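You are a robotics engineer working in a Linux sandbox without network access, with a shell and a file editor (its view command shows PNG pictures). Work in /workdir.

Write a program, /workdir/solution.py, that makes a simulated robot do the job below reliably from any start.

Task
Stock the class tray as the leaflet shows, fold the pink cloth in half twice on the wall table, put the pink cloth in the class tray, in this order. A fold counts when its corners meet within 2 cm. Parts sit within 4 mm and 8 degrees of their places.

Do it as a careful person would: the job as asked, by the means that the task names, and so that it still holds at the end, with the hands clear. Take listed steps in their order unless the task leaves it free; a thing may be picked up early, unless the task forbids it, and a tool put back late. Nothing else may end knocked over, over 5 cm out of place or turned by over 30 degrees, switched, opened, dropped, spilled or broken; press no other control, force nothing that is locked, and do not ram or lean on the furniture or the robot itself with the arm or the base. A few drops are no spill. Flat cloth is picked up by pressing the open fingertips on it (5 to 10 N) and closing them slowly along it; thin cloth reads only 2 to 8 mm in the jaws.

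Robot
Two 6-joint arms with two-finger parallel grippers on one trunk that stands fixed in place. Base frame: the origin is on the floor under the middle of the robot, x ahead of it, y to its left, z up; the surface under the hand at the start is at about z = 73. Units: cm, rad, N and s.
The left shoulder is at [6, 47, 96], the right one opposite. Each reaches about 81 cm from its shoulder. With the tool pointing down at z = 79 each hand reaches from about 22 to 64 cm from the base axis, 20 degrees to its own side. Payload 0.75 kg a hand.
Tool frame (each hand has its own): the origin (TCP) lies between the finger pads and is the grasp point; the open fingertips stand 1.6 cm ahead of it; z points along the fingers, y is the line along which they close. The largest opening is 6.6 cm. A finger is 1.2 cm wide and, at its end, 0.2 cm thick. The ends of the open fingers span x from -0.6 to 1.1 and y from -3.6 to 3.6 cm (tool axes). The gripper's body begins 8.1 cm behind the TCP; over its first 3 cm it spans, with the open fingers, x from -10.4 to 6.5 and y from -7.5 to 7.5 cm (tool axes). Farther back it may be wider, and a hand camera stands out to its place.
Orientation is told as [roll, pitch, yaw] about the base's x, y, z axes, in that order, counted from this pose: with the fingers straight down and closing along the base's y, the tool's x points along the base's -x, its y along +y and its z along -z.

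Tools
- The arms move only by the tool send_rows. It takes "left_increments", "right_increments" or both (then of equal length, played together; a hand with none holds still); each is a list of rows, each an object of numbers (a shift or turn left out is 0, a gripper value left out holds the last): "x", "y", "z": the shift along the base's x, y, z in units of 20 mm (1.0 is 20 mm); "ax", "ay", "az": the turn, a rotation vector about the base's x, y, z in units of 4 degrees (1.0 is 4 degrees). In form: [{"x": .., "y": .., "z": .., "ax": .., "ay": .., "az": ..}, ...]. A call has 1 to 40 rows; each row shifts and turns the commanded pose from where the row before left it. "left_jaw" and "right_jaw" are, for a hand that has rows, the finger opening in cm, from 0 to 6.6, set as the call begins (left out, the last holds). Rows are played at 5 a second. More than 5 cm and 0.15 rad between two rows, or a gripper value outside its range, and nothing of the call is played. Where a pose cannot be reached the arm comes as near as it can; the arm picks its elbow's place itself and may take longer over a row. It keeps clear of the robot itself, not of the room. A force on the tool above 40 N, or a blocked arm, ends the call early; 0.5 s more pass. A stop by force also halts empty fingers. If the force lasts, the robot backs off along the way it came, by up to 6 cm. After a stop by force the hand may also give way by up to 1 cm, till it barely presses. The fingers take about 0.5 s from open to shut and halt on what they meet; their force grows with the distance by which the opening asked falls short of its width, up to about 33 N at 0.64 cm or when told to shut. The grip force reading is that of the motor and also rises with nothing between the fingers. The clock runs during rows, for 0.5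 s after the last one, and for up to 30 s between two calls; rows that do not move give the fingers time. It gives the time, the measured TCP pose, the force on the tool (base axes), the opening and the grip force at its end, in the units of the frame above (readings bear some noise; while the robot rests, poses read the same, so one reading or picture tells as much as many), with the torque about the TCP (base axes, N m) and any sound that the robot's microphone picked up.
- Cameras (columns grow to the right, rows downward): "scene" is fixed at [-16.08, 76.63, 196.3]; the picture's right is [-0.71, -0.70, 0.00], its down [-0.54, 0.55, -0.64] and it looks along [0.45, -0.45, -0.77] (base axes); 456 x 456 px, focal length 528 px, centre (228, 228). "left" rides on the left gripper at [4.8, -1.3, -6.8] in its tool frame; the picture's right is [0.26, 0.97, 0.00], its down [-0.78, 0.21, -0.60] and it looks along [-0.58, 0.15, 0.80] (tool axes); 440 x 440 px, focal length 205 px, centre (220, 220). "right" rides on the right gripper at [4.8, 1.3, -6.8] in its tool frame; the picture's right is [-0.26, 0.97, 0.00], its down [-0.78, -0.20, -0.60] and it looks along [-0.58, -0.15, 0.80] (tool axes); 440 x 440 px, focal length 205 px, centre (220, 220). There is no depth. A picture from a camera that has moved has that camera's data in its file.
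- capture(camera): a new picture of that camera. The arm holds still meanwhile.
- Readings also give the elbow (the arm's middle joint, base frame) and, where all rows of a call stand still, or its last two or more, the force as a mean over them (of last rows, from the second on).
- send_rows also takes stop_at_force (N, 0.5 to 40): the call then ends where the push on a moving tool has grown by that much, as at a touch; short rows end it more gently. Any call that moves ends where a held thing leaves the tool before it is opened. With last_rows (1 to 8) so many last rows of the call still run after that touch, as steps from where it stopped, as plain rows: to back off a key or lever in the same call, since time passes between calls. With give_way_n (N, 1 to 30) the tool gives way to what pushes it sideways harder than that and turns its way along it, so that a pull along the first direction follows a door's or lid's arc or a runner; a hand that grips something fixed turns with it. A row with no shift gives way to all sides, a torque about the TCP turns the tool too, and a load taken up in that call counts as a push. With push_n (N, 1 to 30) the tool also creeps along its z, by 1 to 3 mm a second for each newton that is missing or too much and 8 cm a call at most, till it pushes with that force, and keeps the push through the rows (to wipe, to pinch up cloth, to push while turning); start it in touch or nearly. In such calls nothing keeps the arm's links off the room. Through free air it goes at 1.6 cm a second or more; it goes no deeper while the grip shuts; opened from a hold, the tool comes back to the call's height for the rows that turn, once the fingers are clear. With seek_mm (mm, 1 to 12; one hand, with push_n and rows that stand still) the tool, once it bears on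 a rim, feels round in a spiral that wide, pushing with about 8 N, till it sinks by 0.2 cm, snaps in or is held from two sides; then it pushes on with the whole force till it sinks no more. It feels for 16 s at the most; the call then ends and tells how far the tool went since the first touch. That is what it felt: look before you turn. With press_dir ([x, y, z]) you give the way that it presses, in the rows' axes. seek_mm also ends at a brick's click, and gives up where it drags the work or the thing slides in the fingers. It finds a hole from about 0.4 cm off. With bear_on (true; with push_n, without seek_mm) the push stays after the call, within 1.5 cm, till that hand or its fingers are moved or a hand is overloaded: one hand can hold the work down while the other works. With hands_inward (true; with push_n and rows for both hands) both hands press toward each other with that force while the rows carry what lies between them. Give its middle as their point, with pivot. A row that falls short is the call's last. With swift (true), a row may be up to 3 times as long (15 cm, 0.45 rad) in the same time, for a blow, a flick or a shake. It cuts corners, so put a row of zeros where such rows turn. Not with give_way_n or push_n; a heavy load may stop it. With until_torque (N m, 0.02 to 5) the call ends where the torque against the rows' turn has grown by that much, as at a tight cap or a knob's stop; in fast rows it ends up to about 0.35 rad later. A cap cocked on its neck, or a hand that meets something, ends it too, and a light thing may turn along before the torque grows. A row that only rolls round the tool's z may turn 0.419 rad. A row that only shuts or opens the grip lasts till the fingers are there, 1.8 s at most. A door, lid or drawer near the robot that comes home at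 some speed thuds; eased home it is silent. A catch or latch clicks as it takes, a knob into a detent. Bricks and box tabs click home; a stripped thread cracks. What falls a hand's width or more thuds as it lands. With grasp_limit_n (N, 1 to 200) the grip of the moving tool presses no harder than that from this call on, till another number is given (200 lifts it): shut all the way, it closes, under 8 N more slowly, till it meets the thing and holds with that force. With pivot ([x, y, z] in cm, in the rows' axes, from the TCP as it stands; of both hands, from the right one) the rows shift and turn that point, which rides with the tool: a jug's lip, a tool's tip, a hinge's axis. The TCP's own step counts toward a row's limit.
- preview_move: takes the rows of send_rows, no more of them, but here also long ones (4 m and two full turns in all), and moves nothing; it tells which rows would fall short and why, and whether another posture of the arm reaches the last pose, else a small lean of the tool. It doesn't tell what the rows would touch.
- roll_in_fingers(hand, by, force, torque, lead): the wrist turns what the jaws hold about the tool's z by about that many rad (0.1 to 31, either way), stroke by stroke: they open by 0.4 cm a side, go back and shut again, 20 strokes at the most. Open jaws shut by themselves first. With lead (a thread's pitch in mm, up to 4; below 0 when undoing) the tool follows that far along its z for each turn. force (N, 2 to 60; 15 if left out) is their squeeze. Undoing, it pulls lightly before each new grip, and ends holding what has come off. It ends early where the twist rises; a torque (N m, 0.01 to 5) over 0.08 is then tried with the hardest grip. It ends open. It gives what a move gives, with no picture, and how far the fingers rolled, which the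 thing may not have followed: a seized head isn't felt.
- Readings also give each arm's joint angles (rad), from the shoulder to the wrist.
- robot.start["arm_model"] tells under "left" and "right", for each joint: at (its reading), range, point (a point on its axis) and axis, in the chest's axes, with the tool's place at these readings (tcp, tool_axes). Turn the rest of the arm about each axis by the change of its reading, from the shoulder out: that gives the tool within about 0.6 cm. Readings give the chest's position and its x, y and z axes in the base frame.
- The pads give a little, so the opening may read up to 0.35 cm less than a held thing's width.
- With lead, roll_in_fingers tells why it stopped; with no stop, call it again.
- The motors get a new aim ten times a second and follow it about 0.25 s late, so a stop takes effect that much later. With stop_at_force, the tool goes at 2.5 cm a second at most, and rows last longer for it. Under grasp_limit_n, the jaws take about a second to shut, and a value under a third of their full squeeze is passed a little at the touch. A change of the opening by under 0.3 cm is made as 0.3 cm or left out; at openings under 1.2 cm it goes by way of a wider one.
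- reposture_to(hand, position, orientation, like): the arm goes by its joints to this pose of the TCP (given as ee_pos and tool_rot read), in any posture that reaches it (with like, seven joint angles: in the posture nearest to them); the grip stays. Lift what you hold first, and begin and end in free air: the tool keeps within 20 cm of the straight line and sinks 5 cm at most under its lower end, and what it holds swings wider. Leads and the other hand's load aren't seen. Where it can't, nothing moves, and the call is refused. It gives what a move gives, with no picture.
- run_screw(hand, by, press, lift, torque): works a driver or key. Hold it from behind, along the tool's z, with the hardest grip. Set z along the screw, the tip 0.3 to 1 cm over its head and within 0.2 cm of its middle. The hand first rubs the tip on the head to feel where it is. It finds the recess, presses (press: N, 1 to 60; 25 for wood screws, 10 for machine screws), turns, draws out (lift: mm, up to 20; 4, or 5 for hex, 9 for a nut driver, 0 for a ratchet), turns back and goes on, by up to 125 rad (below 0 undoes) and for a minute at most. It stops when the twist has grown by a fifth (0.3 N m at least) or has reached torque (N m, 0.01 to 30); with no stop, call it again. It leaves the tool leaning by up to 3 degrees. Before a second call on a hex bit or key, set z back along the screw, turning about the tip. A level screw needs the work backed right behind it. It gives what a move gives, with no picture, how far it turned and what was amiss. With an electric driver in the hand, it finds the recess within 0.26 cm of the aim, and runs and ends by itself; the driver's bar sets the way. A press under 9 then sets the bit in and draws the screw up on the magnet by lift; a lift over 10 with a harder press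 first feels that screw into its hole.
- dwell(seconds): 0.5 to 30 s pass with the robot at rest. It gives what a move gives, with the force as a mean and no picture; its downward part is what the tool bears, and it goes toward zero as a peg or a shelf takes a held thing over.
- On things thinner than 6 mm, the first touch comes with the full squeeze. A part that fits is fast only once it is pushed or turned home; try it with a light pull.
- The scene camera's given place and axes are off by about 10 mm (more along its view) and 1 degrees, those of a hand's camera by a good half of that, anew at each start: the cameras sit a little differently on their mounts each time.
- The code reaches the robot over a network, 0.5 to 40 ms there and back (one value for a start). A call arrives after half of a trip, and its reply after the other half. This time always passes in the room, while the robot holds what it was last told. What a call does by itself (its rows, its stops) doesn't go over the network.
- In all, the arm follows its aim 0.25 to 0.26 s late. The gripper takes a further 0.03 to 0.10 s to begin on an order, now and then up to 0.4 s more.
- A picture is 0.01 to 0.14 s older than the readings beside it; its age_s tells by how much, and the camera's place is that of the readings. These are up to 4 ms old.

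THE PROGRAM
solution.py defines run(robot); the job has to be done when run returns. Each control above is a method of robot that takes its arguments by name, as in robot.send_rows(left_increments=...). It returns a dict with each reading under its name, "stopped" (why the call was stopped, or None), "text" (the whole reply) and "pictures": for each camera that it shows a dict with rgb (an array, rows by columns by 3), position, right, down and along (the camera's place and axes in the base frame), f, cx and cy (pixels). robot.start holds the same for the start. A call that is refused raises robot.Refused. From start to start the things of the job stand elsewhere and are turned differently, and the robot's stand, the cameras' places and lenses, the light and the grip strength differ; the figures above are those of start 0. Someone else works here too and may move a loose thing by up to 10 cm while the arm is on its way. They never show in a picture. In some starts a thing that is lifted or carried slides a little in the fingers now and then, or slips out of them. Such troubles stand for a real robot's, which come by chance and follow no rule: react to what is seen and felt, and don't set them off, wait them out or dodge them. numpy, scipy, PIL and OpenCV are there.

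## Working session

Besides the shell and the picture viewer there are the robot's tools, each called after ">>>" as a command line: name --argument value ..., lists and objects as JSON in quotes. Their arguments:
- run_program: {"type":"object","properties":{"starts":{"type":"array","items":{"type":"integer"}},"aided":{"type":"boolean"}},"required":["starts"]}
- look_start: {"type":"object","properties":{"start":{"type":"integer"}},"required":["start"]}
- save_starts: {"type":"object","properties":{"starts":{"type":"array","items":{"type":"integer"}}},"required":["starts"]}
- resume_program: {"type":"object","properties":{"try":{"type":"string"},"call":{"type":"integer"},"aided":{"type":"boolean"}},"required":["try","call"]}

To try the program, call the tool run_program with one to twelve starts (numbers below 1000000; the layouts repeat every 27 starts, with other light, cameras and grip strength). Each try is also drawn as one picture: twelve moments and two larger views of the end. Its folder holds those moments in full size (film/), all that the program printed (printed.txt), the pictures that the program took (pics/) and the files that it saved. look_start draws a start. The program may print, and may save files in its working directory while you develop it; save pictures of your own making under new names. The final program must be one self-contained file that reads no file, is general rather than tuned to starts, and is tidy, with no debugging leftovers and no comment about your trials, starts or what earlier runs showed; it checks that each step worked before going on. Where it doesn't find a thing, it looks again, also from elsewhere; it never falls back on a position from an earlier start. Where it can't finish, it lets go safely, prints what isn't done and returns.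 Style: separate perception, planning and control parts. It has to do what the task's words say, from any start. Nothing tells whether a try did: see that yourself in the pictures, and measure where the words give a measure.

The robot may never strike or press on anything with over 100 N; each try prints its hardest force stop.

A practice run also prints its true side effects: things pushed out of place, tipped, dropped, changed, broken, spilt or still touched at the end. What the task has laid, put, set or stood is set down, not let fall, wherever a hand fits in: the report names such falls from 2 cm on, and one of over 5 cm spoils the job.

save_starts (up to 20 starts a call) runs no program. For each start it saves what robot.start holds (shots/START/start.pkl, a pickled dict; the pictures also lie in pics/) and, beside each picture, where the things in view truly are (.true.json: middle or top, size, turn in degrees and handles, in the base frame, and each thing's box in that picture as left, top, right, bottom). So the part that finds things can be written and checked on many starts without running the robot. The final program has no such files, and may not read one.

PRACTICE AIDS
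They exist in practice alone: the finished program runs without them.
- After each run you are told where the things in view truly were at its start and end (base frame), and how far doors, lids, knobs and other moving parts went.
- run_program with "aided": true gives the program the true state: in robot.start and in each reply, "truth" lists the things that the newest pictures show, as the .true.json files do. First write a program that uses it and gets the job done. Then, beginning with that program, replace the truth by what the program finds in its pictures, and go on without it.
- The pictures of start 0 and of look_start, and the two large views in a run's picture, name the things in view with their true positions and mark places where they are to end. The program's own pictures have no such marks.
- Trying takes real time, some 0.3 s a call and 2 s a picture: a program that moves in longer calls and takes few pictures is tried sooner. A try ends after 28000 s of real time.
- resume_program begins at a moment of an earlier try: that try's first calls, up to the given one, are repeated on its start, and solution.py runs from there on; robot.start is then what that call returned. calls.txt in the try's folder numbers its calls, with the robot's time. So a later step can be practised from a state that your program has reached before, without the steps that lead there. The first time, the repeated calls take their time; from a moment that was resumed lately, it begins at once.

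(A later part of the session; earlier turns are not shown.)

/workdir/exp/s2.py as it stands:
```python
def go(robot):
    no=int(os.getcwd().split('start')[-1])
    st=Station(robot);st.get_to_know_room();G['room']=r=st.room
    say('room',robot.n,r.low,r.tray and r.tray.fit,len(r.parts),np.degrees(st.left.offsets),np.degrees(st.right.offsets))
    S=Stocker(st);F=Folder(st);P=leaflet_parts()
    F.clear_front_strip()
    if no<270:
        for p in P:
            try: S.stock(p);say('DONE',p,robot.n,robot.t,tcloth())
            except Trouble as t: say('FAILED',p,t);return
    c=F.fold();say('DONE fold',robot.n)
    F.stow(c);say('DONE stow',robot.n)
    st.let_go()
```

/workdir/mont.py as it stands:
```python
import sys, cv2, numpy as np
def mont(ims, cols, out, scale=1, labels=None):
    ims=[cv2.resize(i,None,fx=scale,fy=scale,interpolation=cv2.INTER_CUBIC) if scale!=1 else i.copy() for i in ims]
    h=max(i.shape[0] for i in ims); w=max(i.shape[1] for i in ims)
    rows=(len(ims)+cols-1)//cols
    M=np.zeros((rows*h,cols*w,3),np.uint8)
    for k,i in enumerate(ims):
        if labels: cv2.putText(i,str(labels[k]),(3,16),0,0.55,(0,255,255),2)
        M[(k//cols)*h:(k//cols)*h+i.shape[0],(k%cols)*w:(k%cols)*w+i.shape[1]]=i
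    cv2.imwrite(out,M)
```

```bash
cd /workdir; for k in 270 273 276 277; do echo "== $k"; grep -E "^P|tilt|led|STOP|Error|LOST" runs/063_start$k/out.txt | cut -c1-220; done; wc -l src/*.py exp/p4.py exp/dbg.py exp/s2.py
```

```text
== 270
  tilt [0.96, 1.31]
  tilt [0.13, 0.56]
  tilt [0.13, 0.16]
  tilt [-0.21, -0.01]
P 97 +1.9 -1.1 +2.8 -2.8 [array([ 0.65, -0.73, -0.09]), array([0.9 , 0.64, 0.3 ])] 0.21 0.24 [0, 0]
P table 32.00 32.35 d 2.70
  led [(array([-0.  ,  0.03, -0.06]), 0.21), (array([-0.11,  0.25, -0.02]), 0.24)]
  LOST AIM left [ -1.75  -7.64   9.63   0.16  -4.51 -16.28] [ 0.49  0.52  1.39 -0.04  1.22 -1.69]
  LOST AIM right [  11.29    3.93  -11.69    0.11    3.14 -331.59] [ 1.01  0.8   0.9  -0.01  1.43  3.05]
  led [(array([ 2.25, -2.42,  0.44]), 0.21), (array([ 8.59, -7.27,  0.51]), 0.21)]
  LOST AIM left [  4.82  37.03 -45.52  -0.07  -1.13  -2.4 ] [ 0.48  0.48  1.49 -0.02  1.16 -1.84]
  LOST AIM right [ -21.4    11.81   13.15 -137.34 -152.88 -204.72] [ 1.01  0.8   0.9  -0.01  1.43  3.06]
  led [(array([-11.  ,  11.02,  12.36]), 0.21), (array([-4.57,  5.83, 13.59]), 0.21)]
P 108 above 19.2 21.1 0.1 | 1.6 -5.1 3.6 | 1.7 -6.2 5.2 | 20.2 18.5 0.1 spread 32.8 6.61 [ 5.1 -4.  -3.7]
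P seen [ nan  nan 0.12]
ValueError: cannot convert float NaN to integer
== 273
  tilt [0.82, 1.21]
  tilt [0.16, 0.4]
  tilt [0.08, 0.23]
  tilt [-0.04, -0.06]
P 97 +3.7 -0.9 +2.8 -2.7 [array([ 0.62, -0.61, -0.06]), array([0.99, 0.82, 0.2 ])] 0.27 0.23 [0, 0]
P table 27.00 27.25 d 3.50
  led [(array([-0.12, -0.18,  0.04]), 0.23), (array([0.2 , 0.03, 0.17]), 0.23)]
  LOST AIM left [ -1.36  -7.39   8.79   0.18  -3.86 -16.38] [ 0.51  0.37  1.64  0.05  1.12 -1.63]
  LOST AIM right [  14.8     9.89  -19.   -180.68 -161.26 -145.73] [ 1.05  0.67  1.13 -0.01  1.32  3.06]
  led [(array([ 2.28, -2.26,  0.26]), 0.23), (array([11.26, -8.62,  0.61]), 0.23)]
  LOST AIM left [  4.18  40.46 -50.54  -0.01   8.67  -2.94] [ 0.5   0.33  1.72  0.06  1.08 -1.78]
  LOST AIM right [ -19.39   11.16   16.51 -133.81 -138.36 -207.98] [ 1.05  0.67  1.12 -0.    1.32  3.06]
  led [(array([-11.2 ,  10.97,  12.35]), 0.23), (array([-1.95,  4.66, 13.75]), 0.23)]
P 108 above 17.4 22.2 0.1 | 4.6 -4.4 2.8 | 6.3 -8.0 5.0 | 18.8 20.4 0.1 spread 32.5 6.61 [ 8.6 -8.8 -1.2]
P seen [ 8.95 -6.86  0.12]
P 110 side 17.4 22.2 0.1 | 4.6 -4.4 2.8 | 6.3 -7.9 4.9 | 18.8 20.4 0.1 spread 32.4 5.02 [ 1.7 -3.   5.1]
P 112 low 17.3 22.1 0.1 | 4.6 -4.4 2.7 | 6.2 -7.9 4.9 | 18.7 20.3 0.1 spread 32.3 4.98 [-6.3  7.4  9.1]
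P 114 under 15.7 19.0 0.1 | 4.5 -3.8 2.6 | 6.7 -6.9 4.6 | 17.3 17.5 0.1 spread 27.8 5.02 [-8.1 13.2  7.1]
P miss [-0.57  0.25 -0.54]
P 116 raised 15.7 19.0 0.1 | 4.4 -3.6 2.6 | 6.5 -7.1 4.6 | 17.3 17.5 0.1 spread 28.0 5.02 [  4.1  -9.1 -10.3]
P 121 shut 15.7 19.0 0.1 | 3.9 -3.6 2.8 | 6.1 -7.4 4.8 | 17.3 17.5 0.1 spread 28.5 0.00 [ 1.9 -4.2 -2.7]
P 123 up 16.3 14.0 0.1 | 6.7 -4.0 10.4 | 8.8 -7.7 12.5 | 17.7 12.4 0.1 spread 26.1 0.00 [-1.6  2.  -7.3]
== 276
  tilt [0.79, 0.75]
  tilt [0.27, 0.34]
  tilt [0.27, -0.18]
  tilt [-0.42, -0.18]
  tilt [-0.19, -0.18]
P 98 +2.3 -0.9 +2.4 -2.5 [array([ 0.71, -0.58,  0.31]), array([0.57, 0.69, 0.06])] 0.18 0.67 [0, 0]
P table 26.60 27.25 d 2.70
  led [(array([ 0.1 , -0.05,  0.04]), 0.18), (array([-0.08, -0.11,  0.06]), 0.22)]
  LOST AIM left [ -2.4   -8.37  11.03   0.39  -5.11 -18.67] [ 0.53  0.4   1.58  0.04  1.13 -1.55]
  LOST AIM right [  14.71   11.39  -21.33 -180.31 -162.57 -145.8 ] [ 1.04  0.64  1.18 -0.02  1.32  3.06]
  led [(array([ 2.59, -3.33,  0.56]), 0.18), (array([10.6 , -9.7 ,  0.69]), 0.22)]
  LOST AIM left [  3.36  40.56 -50.74  -0.05   8.96  -4.29] [ 0.52  0.36  1.69  0.05  1.07 -1.71]
  LOST AIM right [ -19.52   12.65   13.91 -133.95 -139.81 -207.38] [ 1.05  0.64  1.17 -0.01  1.32  3.06]
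  led [(array([-11.3 ,  10.31,  12.44]), 0.18), (array([-2.59,  3.63, 13.82]), 0.22)]
P 109 above 19.3 20.1 0.1 | 3.0 -5.0 3.4 | 5.3 -10.4 5.8 | 19.6 17.7 0.1 spread 34.0 6.55 [ 5.  -5.3 -3.3]
P seen [ nan  nan 0.12]
ValueError: cannot convert float NaN to integer
== 277
  tilt [0.9, 0.89]
  tilt [0.68, 0.57]
  tilt [-0.23, -0.03]
P 96 +2.0 -0.4 +2.6 -2.9 [array([ 0.72, -0.41,  0.06]), array([0.55, 0.98, 0.1 ])] 0.20 0.20 [0, 4]
P table 27.80 27.25 d 3.50
  led [(array([-0.08,  0.07, -0.21]), 0.2), (array([ 0.1 ,  0.13, -0.12]), 0.2)]
  LOST AIM left [  1.13  -6.06   7.35  -0.43  -3.75 -14.23] [ 0.46  0.37  1.65  0.04  1.17 -1.58]
  LOST AIM right [  11.72    5.02   -9.61   -0.51    1.84 -329.76] [ 1.12  0.77  0.94 -0.04  1.42  3.06]
  led [(array([ 2.5 , -0.74,  0.46]), 0.2), (array([ 9.24, -6.33,  0.69]), 0.2)]
  LOST AIM left [  5.62  42.05 -54.11  -0.65  10.66  -1.85] [ 0.46  0.33  1.73  0.03  1.11 -1.7 ]
  LOST AIM right [ -22.32    6.79   24.69 -134.36 -146.34 -210.68] [ 1.12  0.76  0.95 -0.04  1.42  3.06]
  led [(array([-11.17,  12.13,  12.43]), 0.2), (array([-3.84,  6.72, 13.83]), 0.2)]
P 107 above 17.5 22.2 0.1 | 2.5 -2.8 3.4 | 2.7 -5.4 5.6 | 17.8 20.1 0.1 spread 31.8 6.55 [-5.1  5.2 -0.9]
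P seen [ nan  nan 0.12]
ValueError: cannot convert float NaN to integer
   218 src/a_head.py
   168 src/b_view.py
   137 src/c_cloth.py
   316 src/d_parts.py
   196 src/e_room.py
   246 src/h_plan.py
   151 src/i_fold.py
   229 src/m_arm.py
   168 src/p_job.py
   258 src/q_stock.py
   197 src/r_fold.py
    66 exp/p4.py
    65 exp/dbg.py
    13 exp/s2.py
  2428 total
```

```bash
cd /workdir; cat exp/p4.py; cat exp/s2.py; cat md.py
```

```text
def rel(c0): 
    c=own();return ' '.join(f'{v:+.1f}' for v in (c-c0)[[0,3,1,2],0])
def tiltrow(a,rad):
    t=unit(np.cross(a.pose.R[:,1],UP))*rad/ROW_TURN
    return {'ax':t[0],'ay':t[1]}
def level(A,force):
    way={a:0 for a in A}
    for k in range(8):
        rows={}
        for a in A:
            e=a.pose.R[2,1]+radians(.1);s=-np.sign(e)*(abs(e)>radians(.13))
            rows[a]=[tiltrow(a,s*(0.75*abs(e)+radians(0.08 if s==way[a] else 0.25))),{}];way[a]=s or way[a]
        say('  tilt',[round(degrees(a.pose.R[2,1]),2) for a in A])
        if not any(r[0]['ax'] for r in rows.values()): break
        press(rows,force)
def plan_fold1(K,pinches,hang,strip):
    tips=[p(TIP) for p in pinches]
    middle,half,sweep=np.mean(tips,0),(tips[0]-tips[1])/2,6+(hang-2.9)/0.8
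    turn=wrap(bearing(strip.R[:,1])-bearing(half));way=strip.R[:,0]
    end=strip([hang,PINCH_INSET+norm(half)-.25,0])
    lifted,top=middle+(hang+3)*UP,end-sweep*way+(hang+2)*UP
    def poses(centre,squared,laid):
        arm_left=rot_z(turn*squared)@(half-0.25*unit(half))
        axes=[p.toward(Pose(p.p,strip.R@tool_axes(-pi/2)),squared).R for p in pinches]
        return (tip_pose(K[0],centre+arm_left,axes[0]),
                tip_pose(K[1],centre-arm_left,rot(strip.R[:,1]*radians(40)*laid)@axes[1]))
    shares=(1-np.cos(np.linspace(0,pi,max(16,int(norm(top-lifted)/1.2)))))/2
    stages=([poses(middle+z*UP,0,0) for z in np.linspace(6,hang+3,8)],
            [poses(lifted+s*(top-lifted),s,0) for s in np.r_[shares,np.ones(5)]],
            [poses(end-(1-s)*sweep*way+np.interp(s*sweep,[0,6,sweep],[hang+0.8,hang-1.6,1.3])*UP,1,s) for s in np.linspace(0,1,25)])
    return [list(zip(*stage)) for stage in stages]
def scoop(K,point,opening,tilt=55,az=-83):
    axes=tool_axes(radians(az),radians(tilt),-pi/2)
    if axes[0,0]>0: axes=tool_axes(radians(az),radians(tilt),pi/2)
    low=-np.sign(axes[2,1])
    return Pose(point-axes@(TIP+[0,low*opening/2,0]),axes)
def shot(tag,arm,O):
    arm.look();dbg(None,tag,None);c=own();say('P',G['r'].n,tag,'' if c is None else fm(c-O),arm.width,arm.force)
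def go(robot):
    no=int(os.getcwd().split('start')[-1])
    st=Station(robot);st.get_to_know_room();G['room']=r=st.room
    F=Folder(st);L,R=A=F.arms;K=F.kinematics
    if no%27!=5: F.clear_front_strip()
    st.look_for_cloth();force=10;w=4.4;hang=F.size[0]/2-w/2+.3
    poses=plan_pinches(K,r.cloth);c0=own()
    F.touch_down(poses,w,force);level(A,force)
    press({a:[{}]*10 for a in A},force,jaw=0.0,grasp_limit_n=7.5)
    play({a:[{}]*3 for a in A},0.0,grasp_limit_n=200)
    R.look();say('P',robot.n,rel(c0),[a.pose.p-p.p for a,p in zip(A,poses)],L.width,R.width,[round(degrees(acos(-p.R[2,2]))) for p in poses])
    F.lift_off(3);glide(A,[p.shifted(5*UP) for p in poses],1.0)
    d=3.5 if no%2 else 2.7
    O=np.array([r.low[0]-d,2,73.]);strip=Pose(O+.12*UP,rot_z(radians(-45)))
    say('P table',r.low[0],truth('wall table') and truth('wall table')[0]['top'][0]-23.75,'d',d)
    for paths in plan_fold1(K,poses,hang,strip): F.lead(paths)
    F.withdraw(L,2.5,strip.R@[3.5,0,.3])
    st.go(L,tip_pose(K[0],O+[9,14,16],tool_axes(radians(-100),radians(15))),jaw=6.6)
    shot('above',L,O)
    c=find_cloth([G['v']],O,14,radians(-45));say('P seen',c[0]-O);dbgcloth('O',c)
    e=np.array([r.low[0]-1.6,c[0][1]-1.0,73])
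    L.move(scoop(K[0],e+[1,9,6],5),jaw=5);shot('side',L,O)
    L.move(scoop(K[0],e+[-.5,7,1],5),scoop(K[0],e+[-.3,6,-2],5),step=1);shot('low',L,O)
    L.move(scoop(K[0],e+[0,0,-2],5),step=.8);shot('under',L,O);say('P miss',L.pose.p-scoop(K[0],e+[0,0,-2],5).p)
    L.move(scoop(K[0],e+[0,0,0.3],5),step=.5);shot('raised',L,O)
    for o,z in((3.2,.7),(1.6,1.1),(0,1.2)): L.move(scoop(K[0],e+[0,0,z],o),step=1,jaw=o)
    L.jaws(0,3);shot('shut',L,O)
    glide(A,[a.pose.shifted([3,0,8]) for a in A],1);shot('up',L,O)
def go(robot):
    no=int(os.getcwd().split('start')[-1])
    st=Station(robot);st.get_to_know_room();G['room']=r=st.room
    say('room',robot.n,r.low,r.tray and r.tray.fit,len(r.parts),np.degrees(st.left.offsets),np.degrees(st.right.offsets))
    S=Stocker(st);F=Folder(st);P=leaflet_parts()
    F.clear_front_strip()
    if no<270:
        for p in P:
            try: S.stock(p);say('DONE',p,robot.n,robot.t,tcloth())
            except Trouble as t: say('FAILED',p,t);return
    c=F.fold();say('DONE fold',robot.n)
    F.stow(c);say('DONE stow',robot.n)
    st.let_go()
import sys,glob,cv2,numpy as np
from mont import mont
# md.py run cols size n1 n2 ...  (crop: c0 c1 c2 c3 through env)
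import os
run,cols,size=sys.argv[1],int(sys.argv[2]),int(sys.argv[3]);ims=[];L=[]
crop=list(map(int,os.environ.get('CROP','0 880 0 880').split()))
for n in sys.argv[4:]:
    r=run
    if ':' in n: r,n=n.split(':')
    im=cv2.imread(f'runs/{r}/d{int(n):04d}.jpg')[crop[0]:crop[1],crop[2]:crop[3]];ims.append(cv2.resize(im,None,fx=size/im.shape[1],fy=size/im.shape[1],interpolation=cv2.INTER_AREA));L.append(n)
mont(ims,cols,'v/m.png',1,L)
```

```bash
cd /workdir; cat src/a_head.py src/i_fold.py
```

```text
"""Stock the class tray as the leaflet shows, fold the pink cloth twice and lay it in the tray.

Units are cm and rad in the robot's base frame. The file has five parts: geometry, perception,
planning, control and the job itself.
"""
from collections import namedtuple
from contextlib import suppress
from copy import copy
from dataclasses import dataclass, field, replace
from functools import lru_cache
from itertools import product
from math import acos, atan2, ceil, cos, degrees, hypot, pi, radians, sin

import cv2
import numpy as np
from numpy.linalg import norm
from scipy.ndimage import map_coordinates
from scipy.optimize import least_squares, linear_sum_assignment
from scipy.spatial.transform import Rotation

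TABLE_Z = 73.0
UP = np.array([0.0, 0.0, 1.0])
PAD = np.array([0.29, 0.0, 0.9])  # the middle of the finger pads in the tool's frame
TIP = np.array([0.29, 0.0, 1.6])  # the point between the fingertips


class Trouble(Exception):
    """A step did not work."""


# ======================================================================================
# Geometry
# ======================================================================================

def rot(vector):
    return cv2.Rodrigues(np.asarray(vector, float))[0]


def rot_vector(matrix):
    return Rotation.from_matrix(matrix).as_rotvec()


def rot_y(angle):
    return np.array([[cos(angle), 0, sin(angle)], [0, 1, 0], [-sin(angle), 0, cos(angle)]])


def rot_z(angle):
    return np.array([[cos(angle), -sin(angle), 0], [sin(angle), cos(angle), 0], [0, 0, 1]])


def unit(vectors):
    return vectors / np.maximum(norm(vectors, axis=-1, keepdims=True), 1e-9)


def wrap(angle):
    return (angle + pi) % (2 * pi) - pi


def heading(angle):
    return np.array([cos(angle), sin(angle), 0.0])


def bearing(vector):
    return atan2(vector[1], vector[0])


def angle_between(a, b):
    return acos(np.clip(unit(a) @ unit(b), -1, 1))


class Pose:
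    """A place p with axes R (columns). `a @ b` chains poses, `a(points)` maps points."""

    def __init__(self, p, R=np.eye(3)):
        self.p, self.R = np.array(p, float), np.array(R, float)

    def __matmul__(self, other):
        return Pose(self(other.p), self.R @ other.R)

    def __call__(self, points):
        return np.asarray(points, float) @ self.R.T + self.p

    def local(self, points):
        return (np.asarray(points, float) - self.p) @ self.R

    def inverse(self):
        return Pose(-self.p @ self.R, self.R.T)

    def shifted(self, shift):
        return Pose(self.p + shift, self.R)

    def turned(self, vector, about=None):
        about = self.p if about is None else about
        turn = rot(vector)
        return Pose(about + turn @ (self.p - about), turn @ self.R)

    def toward(self, other, share):
        turn = rot(rot_vector(other.R @ self.R.T) * share)
        return Pose(self.p + (other.p - self.p) * share, turn @ self.R)

    def gap(self, other):
        return norm(other.p - self.p), norm(rot_vector(other.R @ self.R.T))


def tool_axes(azimuth, lean=0.0, roll=0.0):
    """Fingers down, leaning outward by `lean` toward `azimuth` and rolled about themselves."""
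    return rot_z(azimuth) @ rot_y(pi - lean) @ rot_z(-roll)


class Kinematics:
    """One arm: waist, shoulder, elbow and a three-joint wrist."""

    UPPER_ARM, FOREARM, HAND = (5.955, 30.0), 30.0, 19.97
    LOW = np.array([-3.0, -1.78, 0.06, -3.0, -1.8, -3.0])
    HIGH = np.array([3.0, 1.2, 3.07, 3.0, 2.16, 3.0])

    def __init__(self, side):
        self.sign = 1 if side == "right" else -1
        self.shoulder = np.array([6.0, -47.0 * self.sign, 96.0])

    def joints(self, q):
        """The elbow, the wrist and the tool's pose."""
        upper = rot_z(self.sign * q[0]) @ rot_y(q[1])
        lower = upper @ rot_y(q[2])
        hand = lower @ rot_z(self.sign * q[3]) @ rot_y(q[4]) @ rot_z(self.sign * q[5])
        elbow = self.shoulder + upper @ [self.UPPER_ARM[0], 0, self.UPPER_ARM[1]]
        wrist = elbow + lower[:, 2] * self.FOREARM
        return elbow, wrist, Pose(wrist + hand[:, 2] * self.HAND, hand)

    def forward(self, q):
        return self.joints(q)[2]

    def wrist_range(self, pose):
        return norm(pose.p - self.HAND * pose.R[:, 2] - self.shoulder)

    def inverse(self, pose, near=None):
        """The elbow-up joint angles of a pose; beyond reach, those of the stretched arm."""
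        w = pose.p - self.HAND * pose.R[:, 2] - self.shoulder
        upper, bend = hypot(*self.UPPER_ARM), atan2(*self.UPPER_ARM)
        span = np.clip(norm(w), 5.0, upper + self.FOREARM - 1e-3)
        inner = acos((upper ** 2 + span ** 2 - self.FOREARM ** 2) / (2 * upper * span))
        q1 = atan2(hypot(w[0], w[1]), w[2]) - inner - bend
        q2 = acos((span ** 2 - upper ** 2 - self.FOREARM ** 2) / (2 * upper * self.FOREARM)) + bend
        m = (rot_z(bearing(w)) @ rot_y(q1 + q2)).T @ pose.R
        q3, q4, q5 = atan2(m[1, 2], m[0, 2]), acos(np.clip(m[2, 2], -1, 1)), atan2(m[2, 1], -m[2, 0])
        signs = np.array([self.sign, 1, 1, self.sign, 1, self.sign])
        both = signs * wrap(np.array([[bearing(w), q1, q2, q3, q4, q5],
                                      [bearing(w), q1, q2, q3 + pi, -q4, q5 + pi]]))
        if near is None:
            return both[0]
        return both[np.argmin(norm(both - near, axis=1))]

    def nudge(self, q, point, target, joints):
        """Small turns of three joints that bring a point of the tool to a target; if these can't, the first three."""
        here, turns = self.forward(q)(point), np.zeros(6)
        levers = np.array([(self.forward(q + 1e-4 * joint)(point) - here) / 1e-4 for joint in np.eye(6)])
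        if np.linalg.svd(levers[joints])[1][-1] < 6:
            joints = [0, 1, 2]
        for _ in range(2):
            turns[joints] += np.linalg.lstsq(levers[joints].T, target - self.forward(q + turns)(point), rcond=0.03)[0]
        return turns

    def reaches(self, pose, spare=1.0):
        q = self.inverse(pose)
        within = (q > self.LOW).all() and (q < self.HIGH).all()
        return within and self.wrist_range(pose) < hypot(*self.UPPER_ARM) + self.FOREARM - spare

    def weight_torques(self, q):
        """Rough torques (N m) of the arm's own weight about the shoulder and the elbow."""
        elbow, wrist, tool = self.joints(q)
        out = heading(self.sign * q[0])
        masses = ((0.7 * elbow + 0.3 * self.shoulder, 0.8), (0.35 * elbow + 0.65 * wrist, 0.73),
                  (0.55 * wrist + 0.45 * tool.p, 0.72))
        return np.array([sum(0.0981 * m * (p - joint) @ out for p, m in masses[first:])
                         for first, joint in enumerate((self.shoulder, elbow))])


class Box:
    def __init__(self, pose, low, high):
        self.pose = Pose(pose((np.array(low) + high) / 2), pose.R)
        self.half = (np.array(high) - low) / 2
        self.centre, self.size = self.pose.p, norm(self.half)

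    def distance(self, points):
        beyond = abs(self.pose.local(points)) - self.half
        return norm(np.maximum(beyond, 0), axis=-1) + np.minimum(beyond.max(-1), 0)


class Cylinder:
    def __init__(self, base, axis, radius, low, high, bore=-9.0):
        self.centre, self.axis, self.half = base + axis * (low + high) / 2, axis, (high - low) / 2
        self.radius, self.bore, self.size = radius, bore, hypot(radius, self.half)

    def distance(self, points):
        offsets = points - self.centre
        along = offsets @ self.axis
        off_axis = np.sqrt(np.maximum((offsets ** 2).sum(-1) - along ** 2, 0))
        side, end = np.maximum(off_axis - self.radius, self.bore - off_axis), abs(along) - self.half
        return np.hypot(np.maximum(side, 0), np.maximum(end, 0)) + np.minimum(np.maximum(side, end), 0)


def circle(count):
    angles = np.arange(count) * 2 * pi / count
    return np.c_[np.cos(angles), np.sin(angles), np.zeros(count)]


def across(axis):
    """Two directions square to the axis and to each other."""
    first = unit(np.cross(axis, [1, 0, 0] if abs(axis[0]) < 0.7 else [0, 1, 0]))
    return np.array([first, np.cross(axis, first)])


def inset(points, corners):
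    """How far points lie inside the anticlockwise corners."""
    inward = np.cross(UP, unit(np.roll(corners, -1, 0) - corners))
    return ((points[:, None] - corners) * inward).sum(2).min(1)


# ======================================================================================
# Planning: the cloth
# ======================================================================================

AHEAD, LEFT = np.eye(3)[:2]
PINCH_INSET, PINCH_TUCK = 2.2, 3.0  # how far inside its edge the cloth is pinched, and how much goes into the jaws
CORNER_SWING, CORNER_INSET = radians(3.0), 2.0
SCOOP_TILT = 55


def tip_pose(kinematics, point, axes, toward=None, tip=TIP):
    """The fingertips at a point, leaning as far as the arm needs: toward the given way, else away from the shoulder."""
    toward = heading(bearing(point - kinematics.shoulder)) if toward is None else toward
    for lean in np.radians(np.arange(70)):
        leaning = rot(np.cross(toward, UP) * lean) @ axes
        pose = Pose(point - leaning @ tip, leaning)
        if kinematics.wrist_range(pose) < 59.0 and kinematics.inverse(pose)[1] < 1.17:
            break
    return pose


def keyed(keys, count):
    """So many steps along straight lines through the keys, the first key left out."""
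    shares = np.linspace(0, len(keys) - 1, count + 1)[1:]
    return np.array([np.interp(shares, np.arange(len(keys)), column) for column in np.transpose(keys)]).T


def plan_slide(kinematics, room):
    """For each hand, where to press on a far corner of the cloth and how far to slide it back."""
    slides = []
    for arm, near, far in zip(kinematics, room.cloth[[3, 0]], room.cloth[[2, 1]]):
        point = far + 5.5 * unit(room.cloth.mean(0) - far)
        shift = max(room.low[0] + 6.8 - near[0], 0.0) * AHEAD
        for lean in np.radians(np.arange(0, 45, 5)):
            end = tip_pose(arm, point + shift, rot_y(-lean) @ tool_axes(bearing(point - arm.shoulder)))
            if clearance(end, 0.0, room.fixtures()) > 1.5:
                break
        slides.append((end.shifted(-shift), shift - 0.6 * arm.sign * LEFT))
    return slides


def plan_pinches(kinematics, corners):
    """Both hands on the line that halves the cloth, closing across it, their cameras to the left."""
    ends = (corners[2] + corners[3]) / 2, (corners[0] + corners[1]) / 2
    along = unit(ends[1] - ends[0])
    return [tip_pose(arm, end + PINCH_INSET * inward, tool_axes(bearing(along)), inward)
            for arm, end, inward in zip(kinematics, ends, (along, -along))]


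def fold_line(room):
    """The middle of the first crease, near the robot and close to the tray, and how far the right hand must stay up."""
    width, tray = cloth_size(room.cloth)[1], room.tray
    x = max(room.low[0] + 5.0, 35.5)
    rim = max(tray.pose.p[1] + (x + depth - tray.pose.p[0]) * tray.pose.R[1, 0] / tray.pose.R[0, 0] for depth in (0, 11))
    rim += tray.WIDTH
    left_end = min(rim + 3.5 + width, 21.5)
    return np.array([x, left_end - width / 2, CLOTH_Z]), np.interp(left_end - width - rim, (0, 2), (2.2, 0.7))


def plan_first_fold(kinematics, pinches, hang, end, rise):
    """Three pairs of paths: lift the cloth until it hangs double, carry it back, and lay it toward the robot."""
    tips = [pinch(TIP) for pinch in pinches]
    middle, half, sweep = np.mean(tips, 0), (tips[0] - tips[1]) / 2, 6 + (hang - 2.9) / 0.8
    turn = pi / 2 - bearing(half)
    lifted, top = middle + (hang + 3) * UP, end + sweep * AHEAD + (hang + 2) * UP

    def poses(centre, squared, laid):
        arm_left = rot_z(turn * squared) @ (half - 0.25 * unit(half))
        axes = [pinch.toward(Pose(pinch.p, tool_axes(-pi / 2)), squared).R for pinch in pinches]
        return (tip_pose(kinematics[0], centre + arm_left, rot(-LEFT * radians(35) * laid) @ axes[0], AHEAD),
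                tip_pose(kinematics[1], centre - arm_left + (0.7 + (rise - 0.7) * laid) * UP, axes[1], AHEAD))

    shares = (1 - np.cos(np.linspace(0, pi, max(8, int(norm(top - lifted) / 1.2))))) / 2
    stages = ([poses(middle + z * UP, 0, 0) for z in np.linspace(6, hang + 3, 8)],
              [poses(lifted + s * (top - lifted), s, 0) for s in np.r_[shares, np.ones(5)]],
              [poses(end + (1 - s) * sweep * AHEAD + np.interp(s * sweep, [0, 6, sweep], [hang + 0.8, hang - 1.6, 1.3]) * UP, 1, s)
               for s in np.linspace(0, 1, 25)])
    return [list(zip(*stage)) for stage in stages]


class SecondFold:
    """Paths for laying the strip's right end on its left end; places count from the strip's far left corner.

    The right hand swings the creased corner over until the open corners hang before the left hand;
    the left hand takes them, and both lay that end down.
    """

    def __init__(self, kinematics, corner, hang):
        self.kinematics, self.hang = kinematics, hang
        self.origin = np.r_[corner[:2], TABLE_Z]

    def left(self, point, lean, roll):
        axes = tool_axes(-pi / 2, radians(lean), pi - radians(roll))
        return tip_pose(self.kinematics[0], self.origin + point, axes)

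    def right(self, point, turn, tilt, lean):
        axes = rot(AHEAD * radians(lean)) @ rot_y(-radians(tilt)) @ tool_axes(radians(turn))
        return tip_pose(self.kinematics[1], self.origin + point, axes)

    def watching(self):
        """The left hand's pose for seeing the hanging corners from the side."""
        return tip_pose(self.kinematics[0], self.origin + [-19.5, 2, 12.5], tool_axes(radians(-10), radians(15)))

    def swing(self, start):
        keys = [(*(start(TIP) - self.origin), -90, 0, 0), (-8, -30, 7, -90, 0, 0), (-4, -27, 12, -60, 0, 0),
                (-2, -21, 16, 0, 0, 10), (-3, -14, 18, 50, 0, 20), (-7, -9, 19, 90, 0, 35)]
        return [self.right(key[:3], *key[3:]) for key in keyed(keys, 30)]

    def open_corner(self, holding):
        """Where the open corners hang from the right hand: nearly straight on along its fingers."""
        swing = atan2(holding.R[1, 2], -holding.R[2, 2]) + CORNER_SWING
        return holding(TIP) + [0.7, 0, 0] + (self.hang + 0.25) * np.array([0, sin(swing), -cos(swing)])

    def trace(self, holding):
        """Where the left fingertips enclose the hanging edge, and where they stop sliding down along it."""
        tip, corner = holding(TIP) - self.origin, self.open_corner(holding) - self.origin
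        along = unit((corner - tip) * [0, 1, 1])
        inward = np.cross(along, AHEAD)
        return tip + 4.5 * along + 1.3 * inward - 0.5 * AHEAD, tip + (self.hang - 2.6) * along + 2.2 * inward

    def spread_and_lay(self, grip, holding):
        """Two pairs of paths: turn the held edge level, then lay it on the strip's left end."""
        edge = holding(TIP) - self.origin - grip
        span, high, shares = norm(edge) - 0.3, np.array([-2.0, -10, 13]), np.linspace(0, 1, 15)[1:]
        keys = keyed([(*grip, 65, 0), (*((grip + high) / 2 + [1.5, 0, -1]), 60, 45), (*high, 55, 90)], 14)
        ways = unit(np.outer(np.cos(shares * pi / 2), unit(edge)) - np.outer(np.sin(shares * pi / 2), AHEAD))
        spread = ([self.left(key[:3], *key[3:]) for key in keys],
                  [self.right(key[:3] + span * way, 90, 20 * s, 35 - 7 * s) for key, way, s in zip(keys, ways, shares)])
        end = np.array([-CORNER_INSET - 0.5, -PINCH_INSET - 0.5, 1.7])
        points = keyed([high, (end[0], end[1] - 4, 9), (end[0], end[1] - 1, 4.5), end], 14)
        lay = ([self.left(point, 55 - 5 * s, 90) for point, s in zip(points, shares)],
               [self.right(point + [-span, 0, 0.7 * s], 90, 20, 28 - 3 * s) for point, s in zip(points, shares)])
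        return spread, lay


def scooping_pose(kinematics, point, yaw, tilt, opening=0.0):
    """The right hand with its fingers slanting to the left, the lower fingertip at the point."""
    axes = rot(heading(yaw) * radians(tilt)) @ tool_axes(yaw)
    return tip_pose(kinematics, point, axes, tip=TIP - [0, opening / 2, 0])


def plan_stowing(kinematics, room, spine):
    """The path on which the right hand draws the packet by its spine over the tray's rim and lays it down."""
    tray = room.tray
    yaw = wrap(2 * bearing(tray.pose.R[:, 0])) / 2
    middle, left = tray.pose([tray.COMPARTMENT, 0, 0]), heading(yaw + pi / 2)
    outside = min((spine - middle) @ left - 1, tray.WIDTH + 6)
    points = [spine + 5.5 * UP - left] + [middle + v * left + z * UP for v, z in ((outside, 6), (4, 6), (-5.5, 5.5), (-5.0, 1.7))]
    return [scooping_pose(kinematics, point, yaw, 45) for point in points]
```

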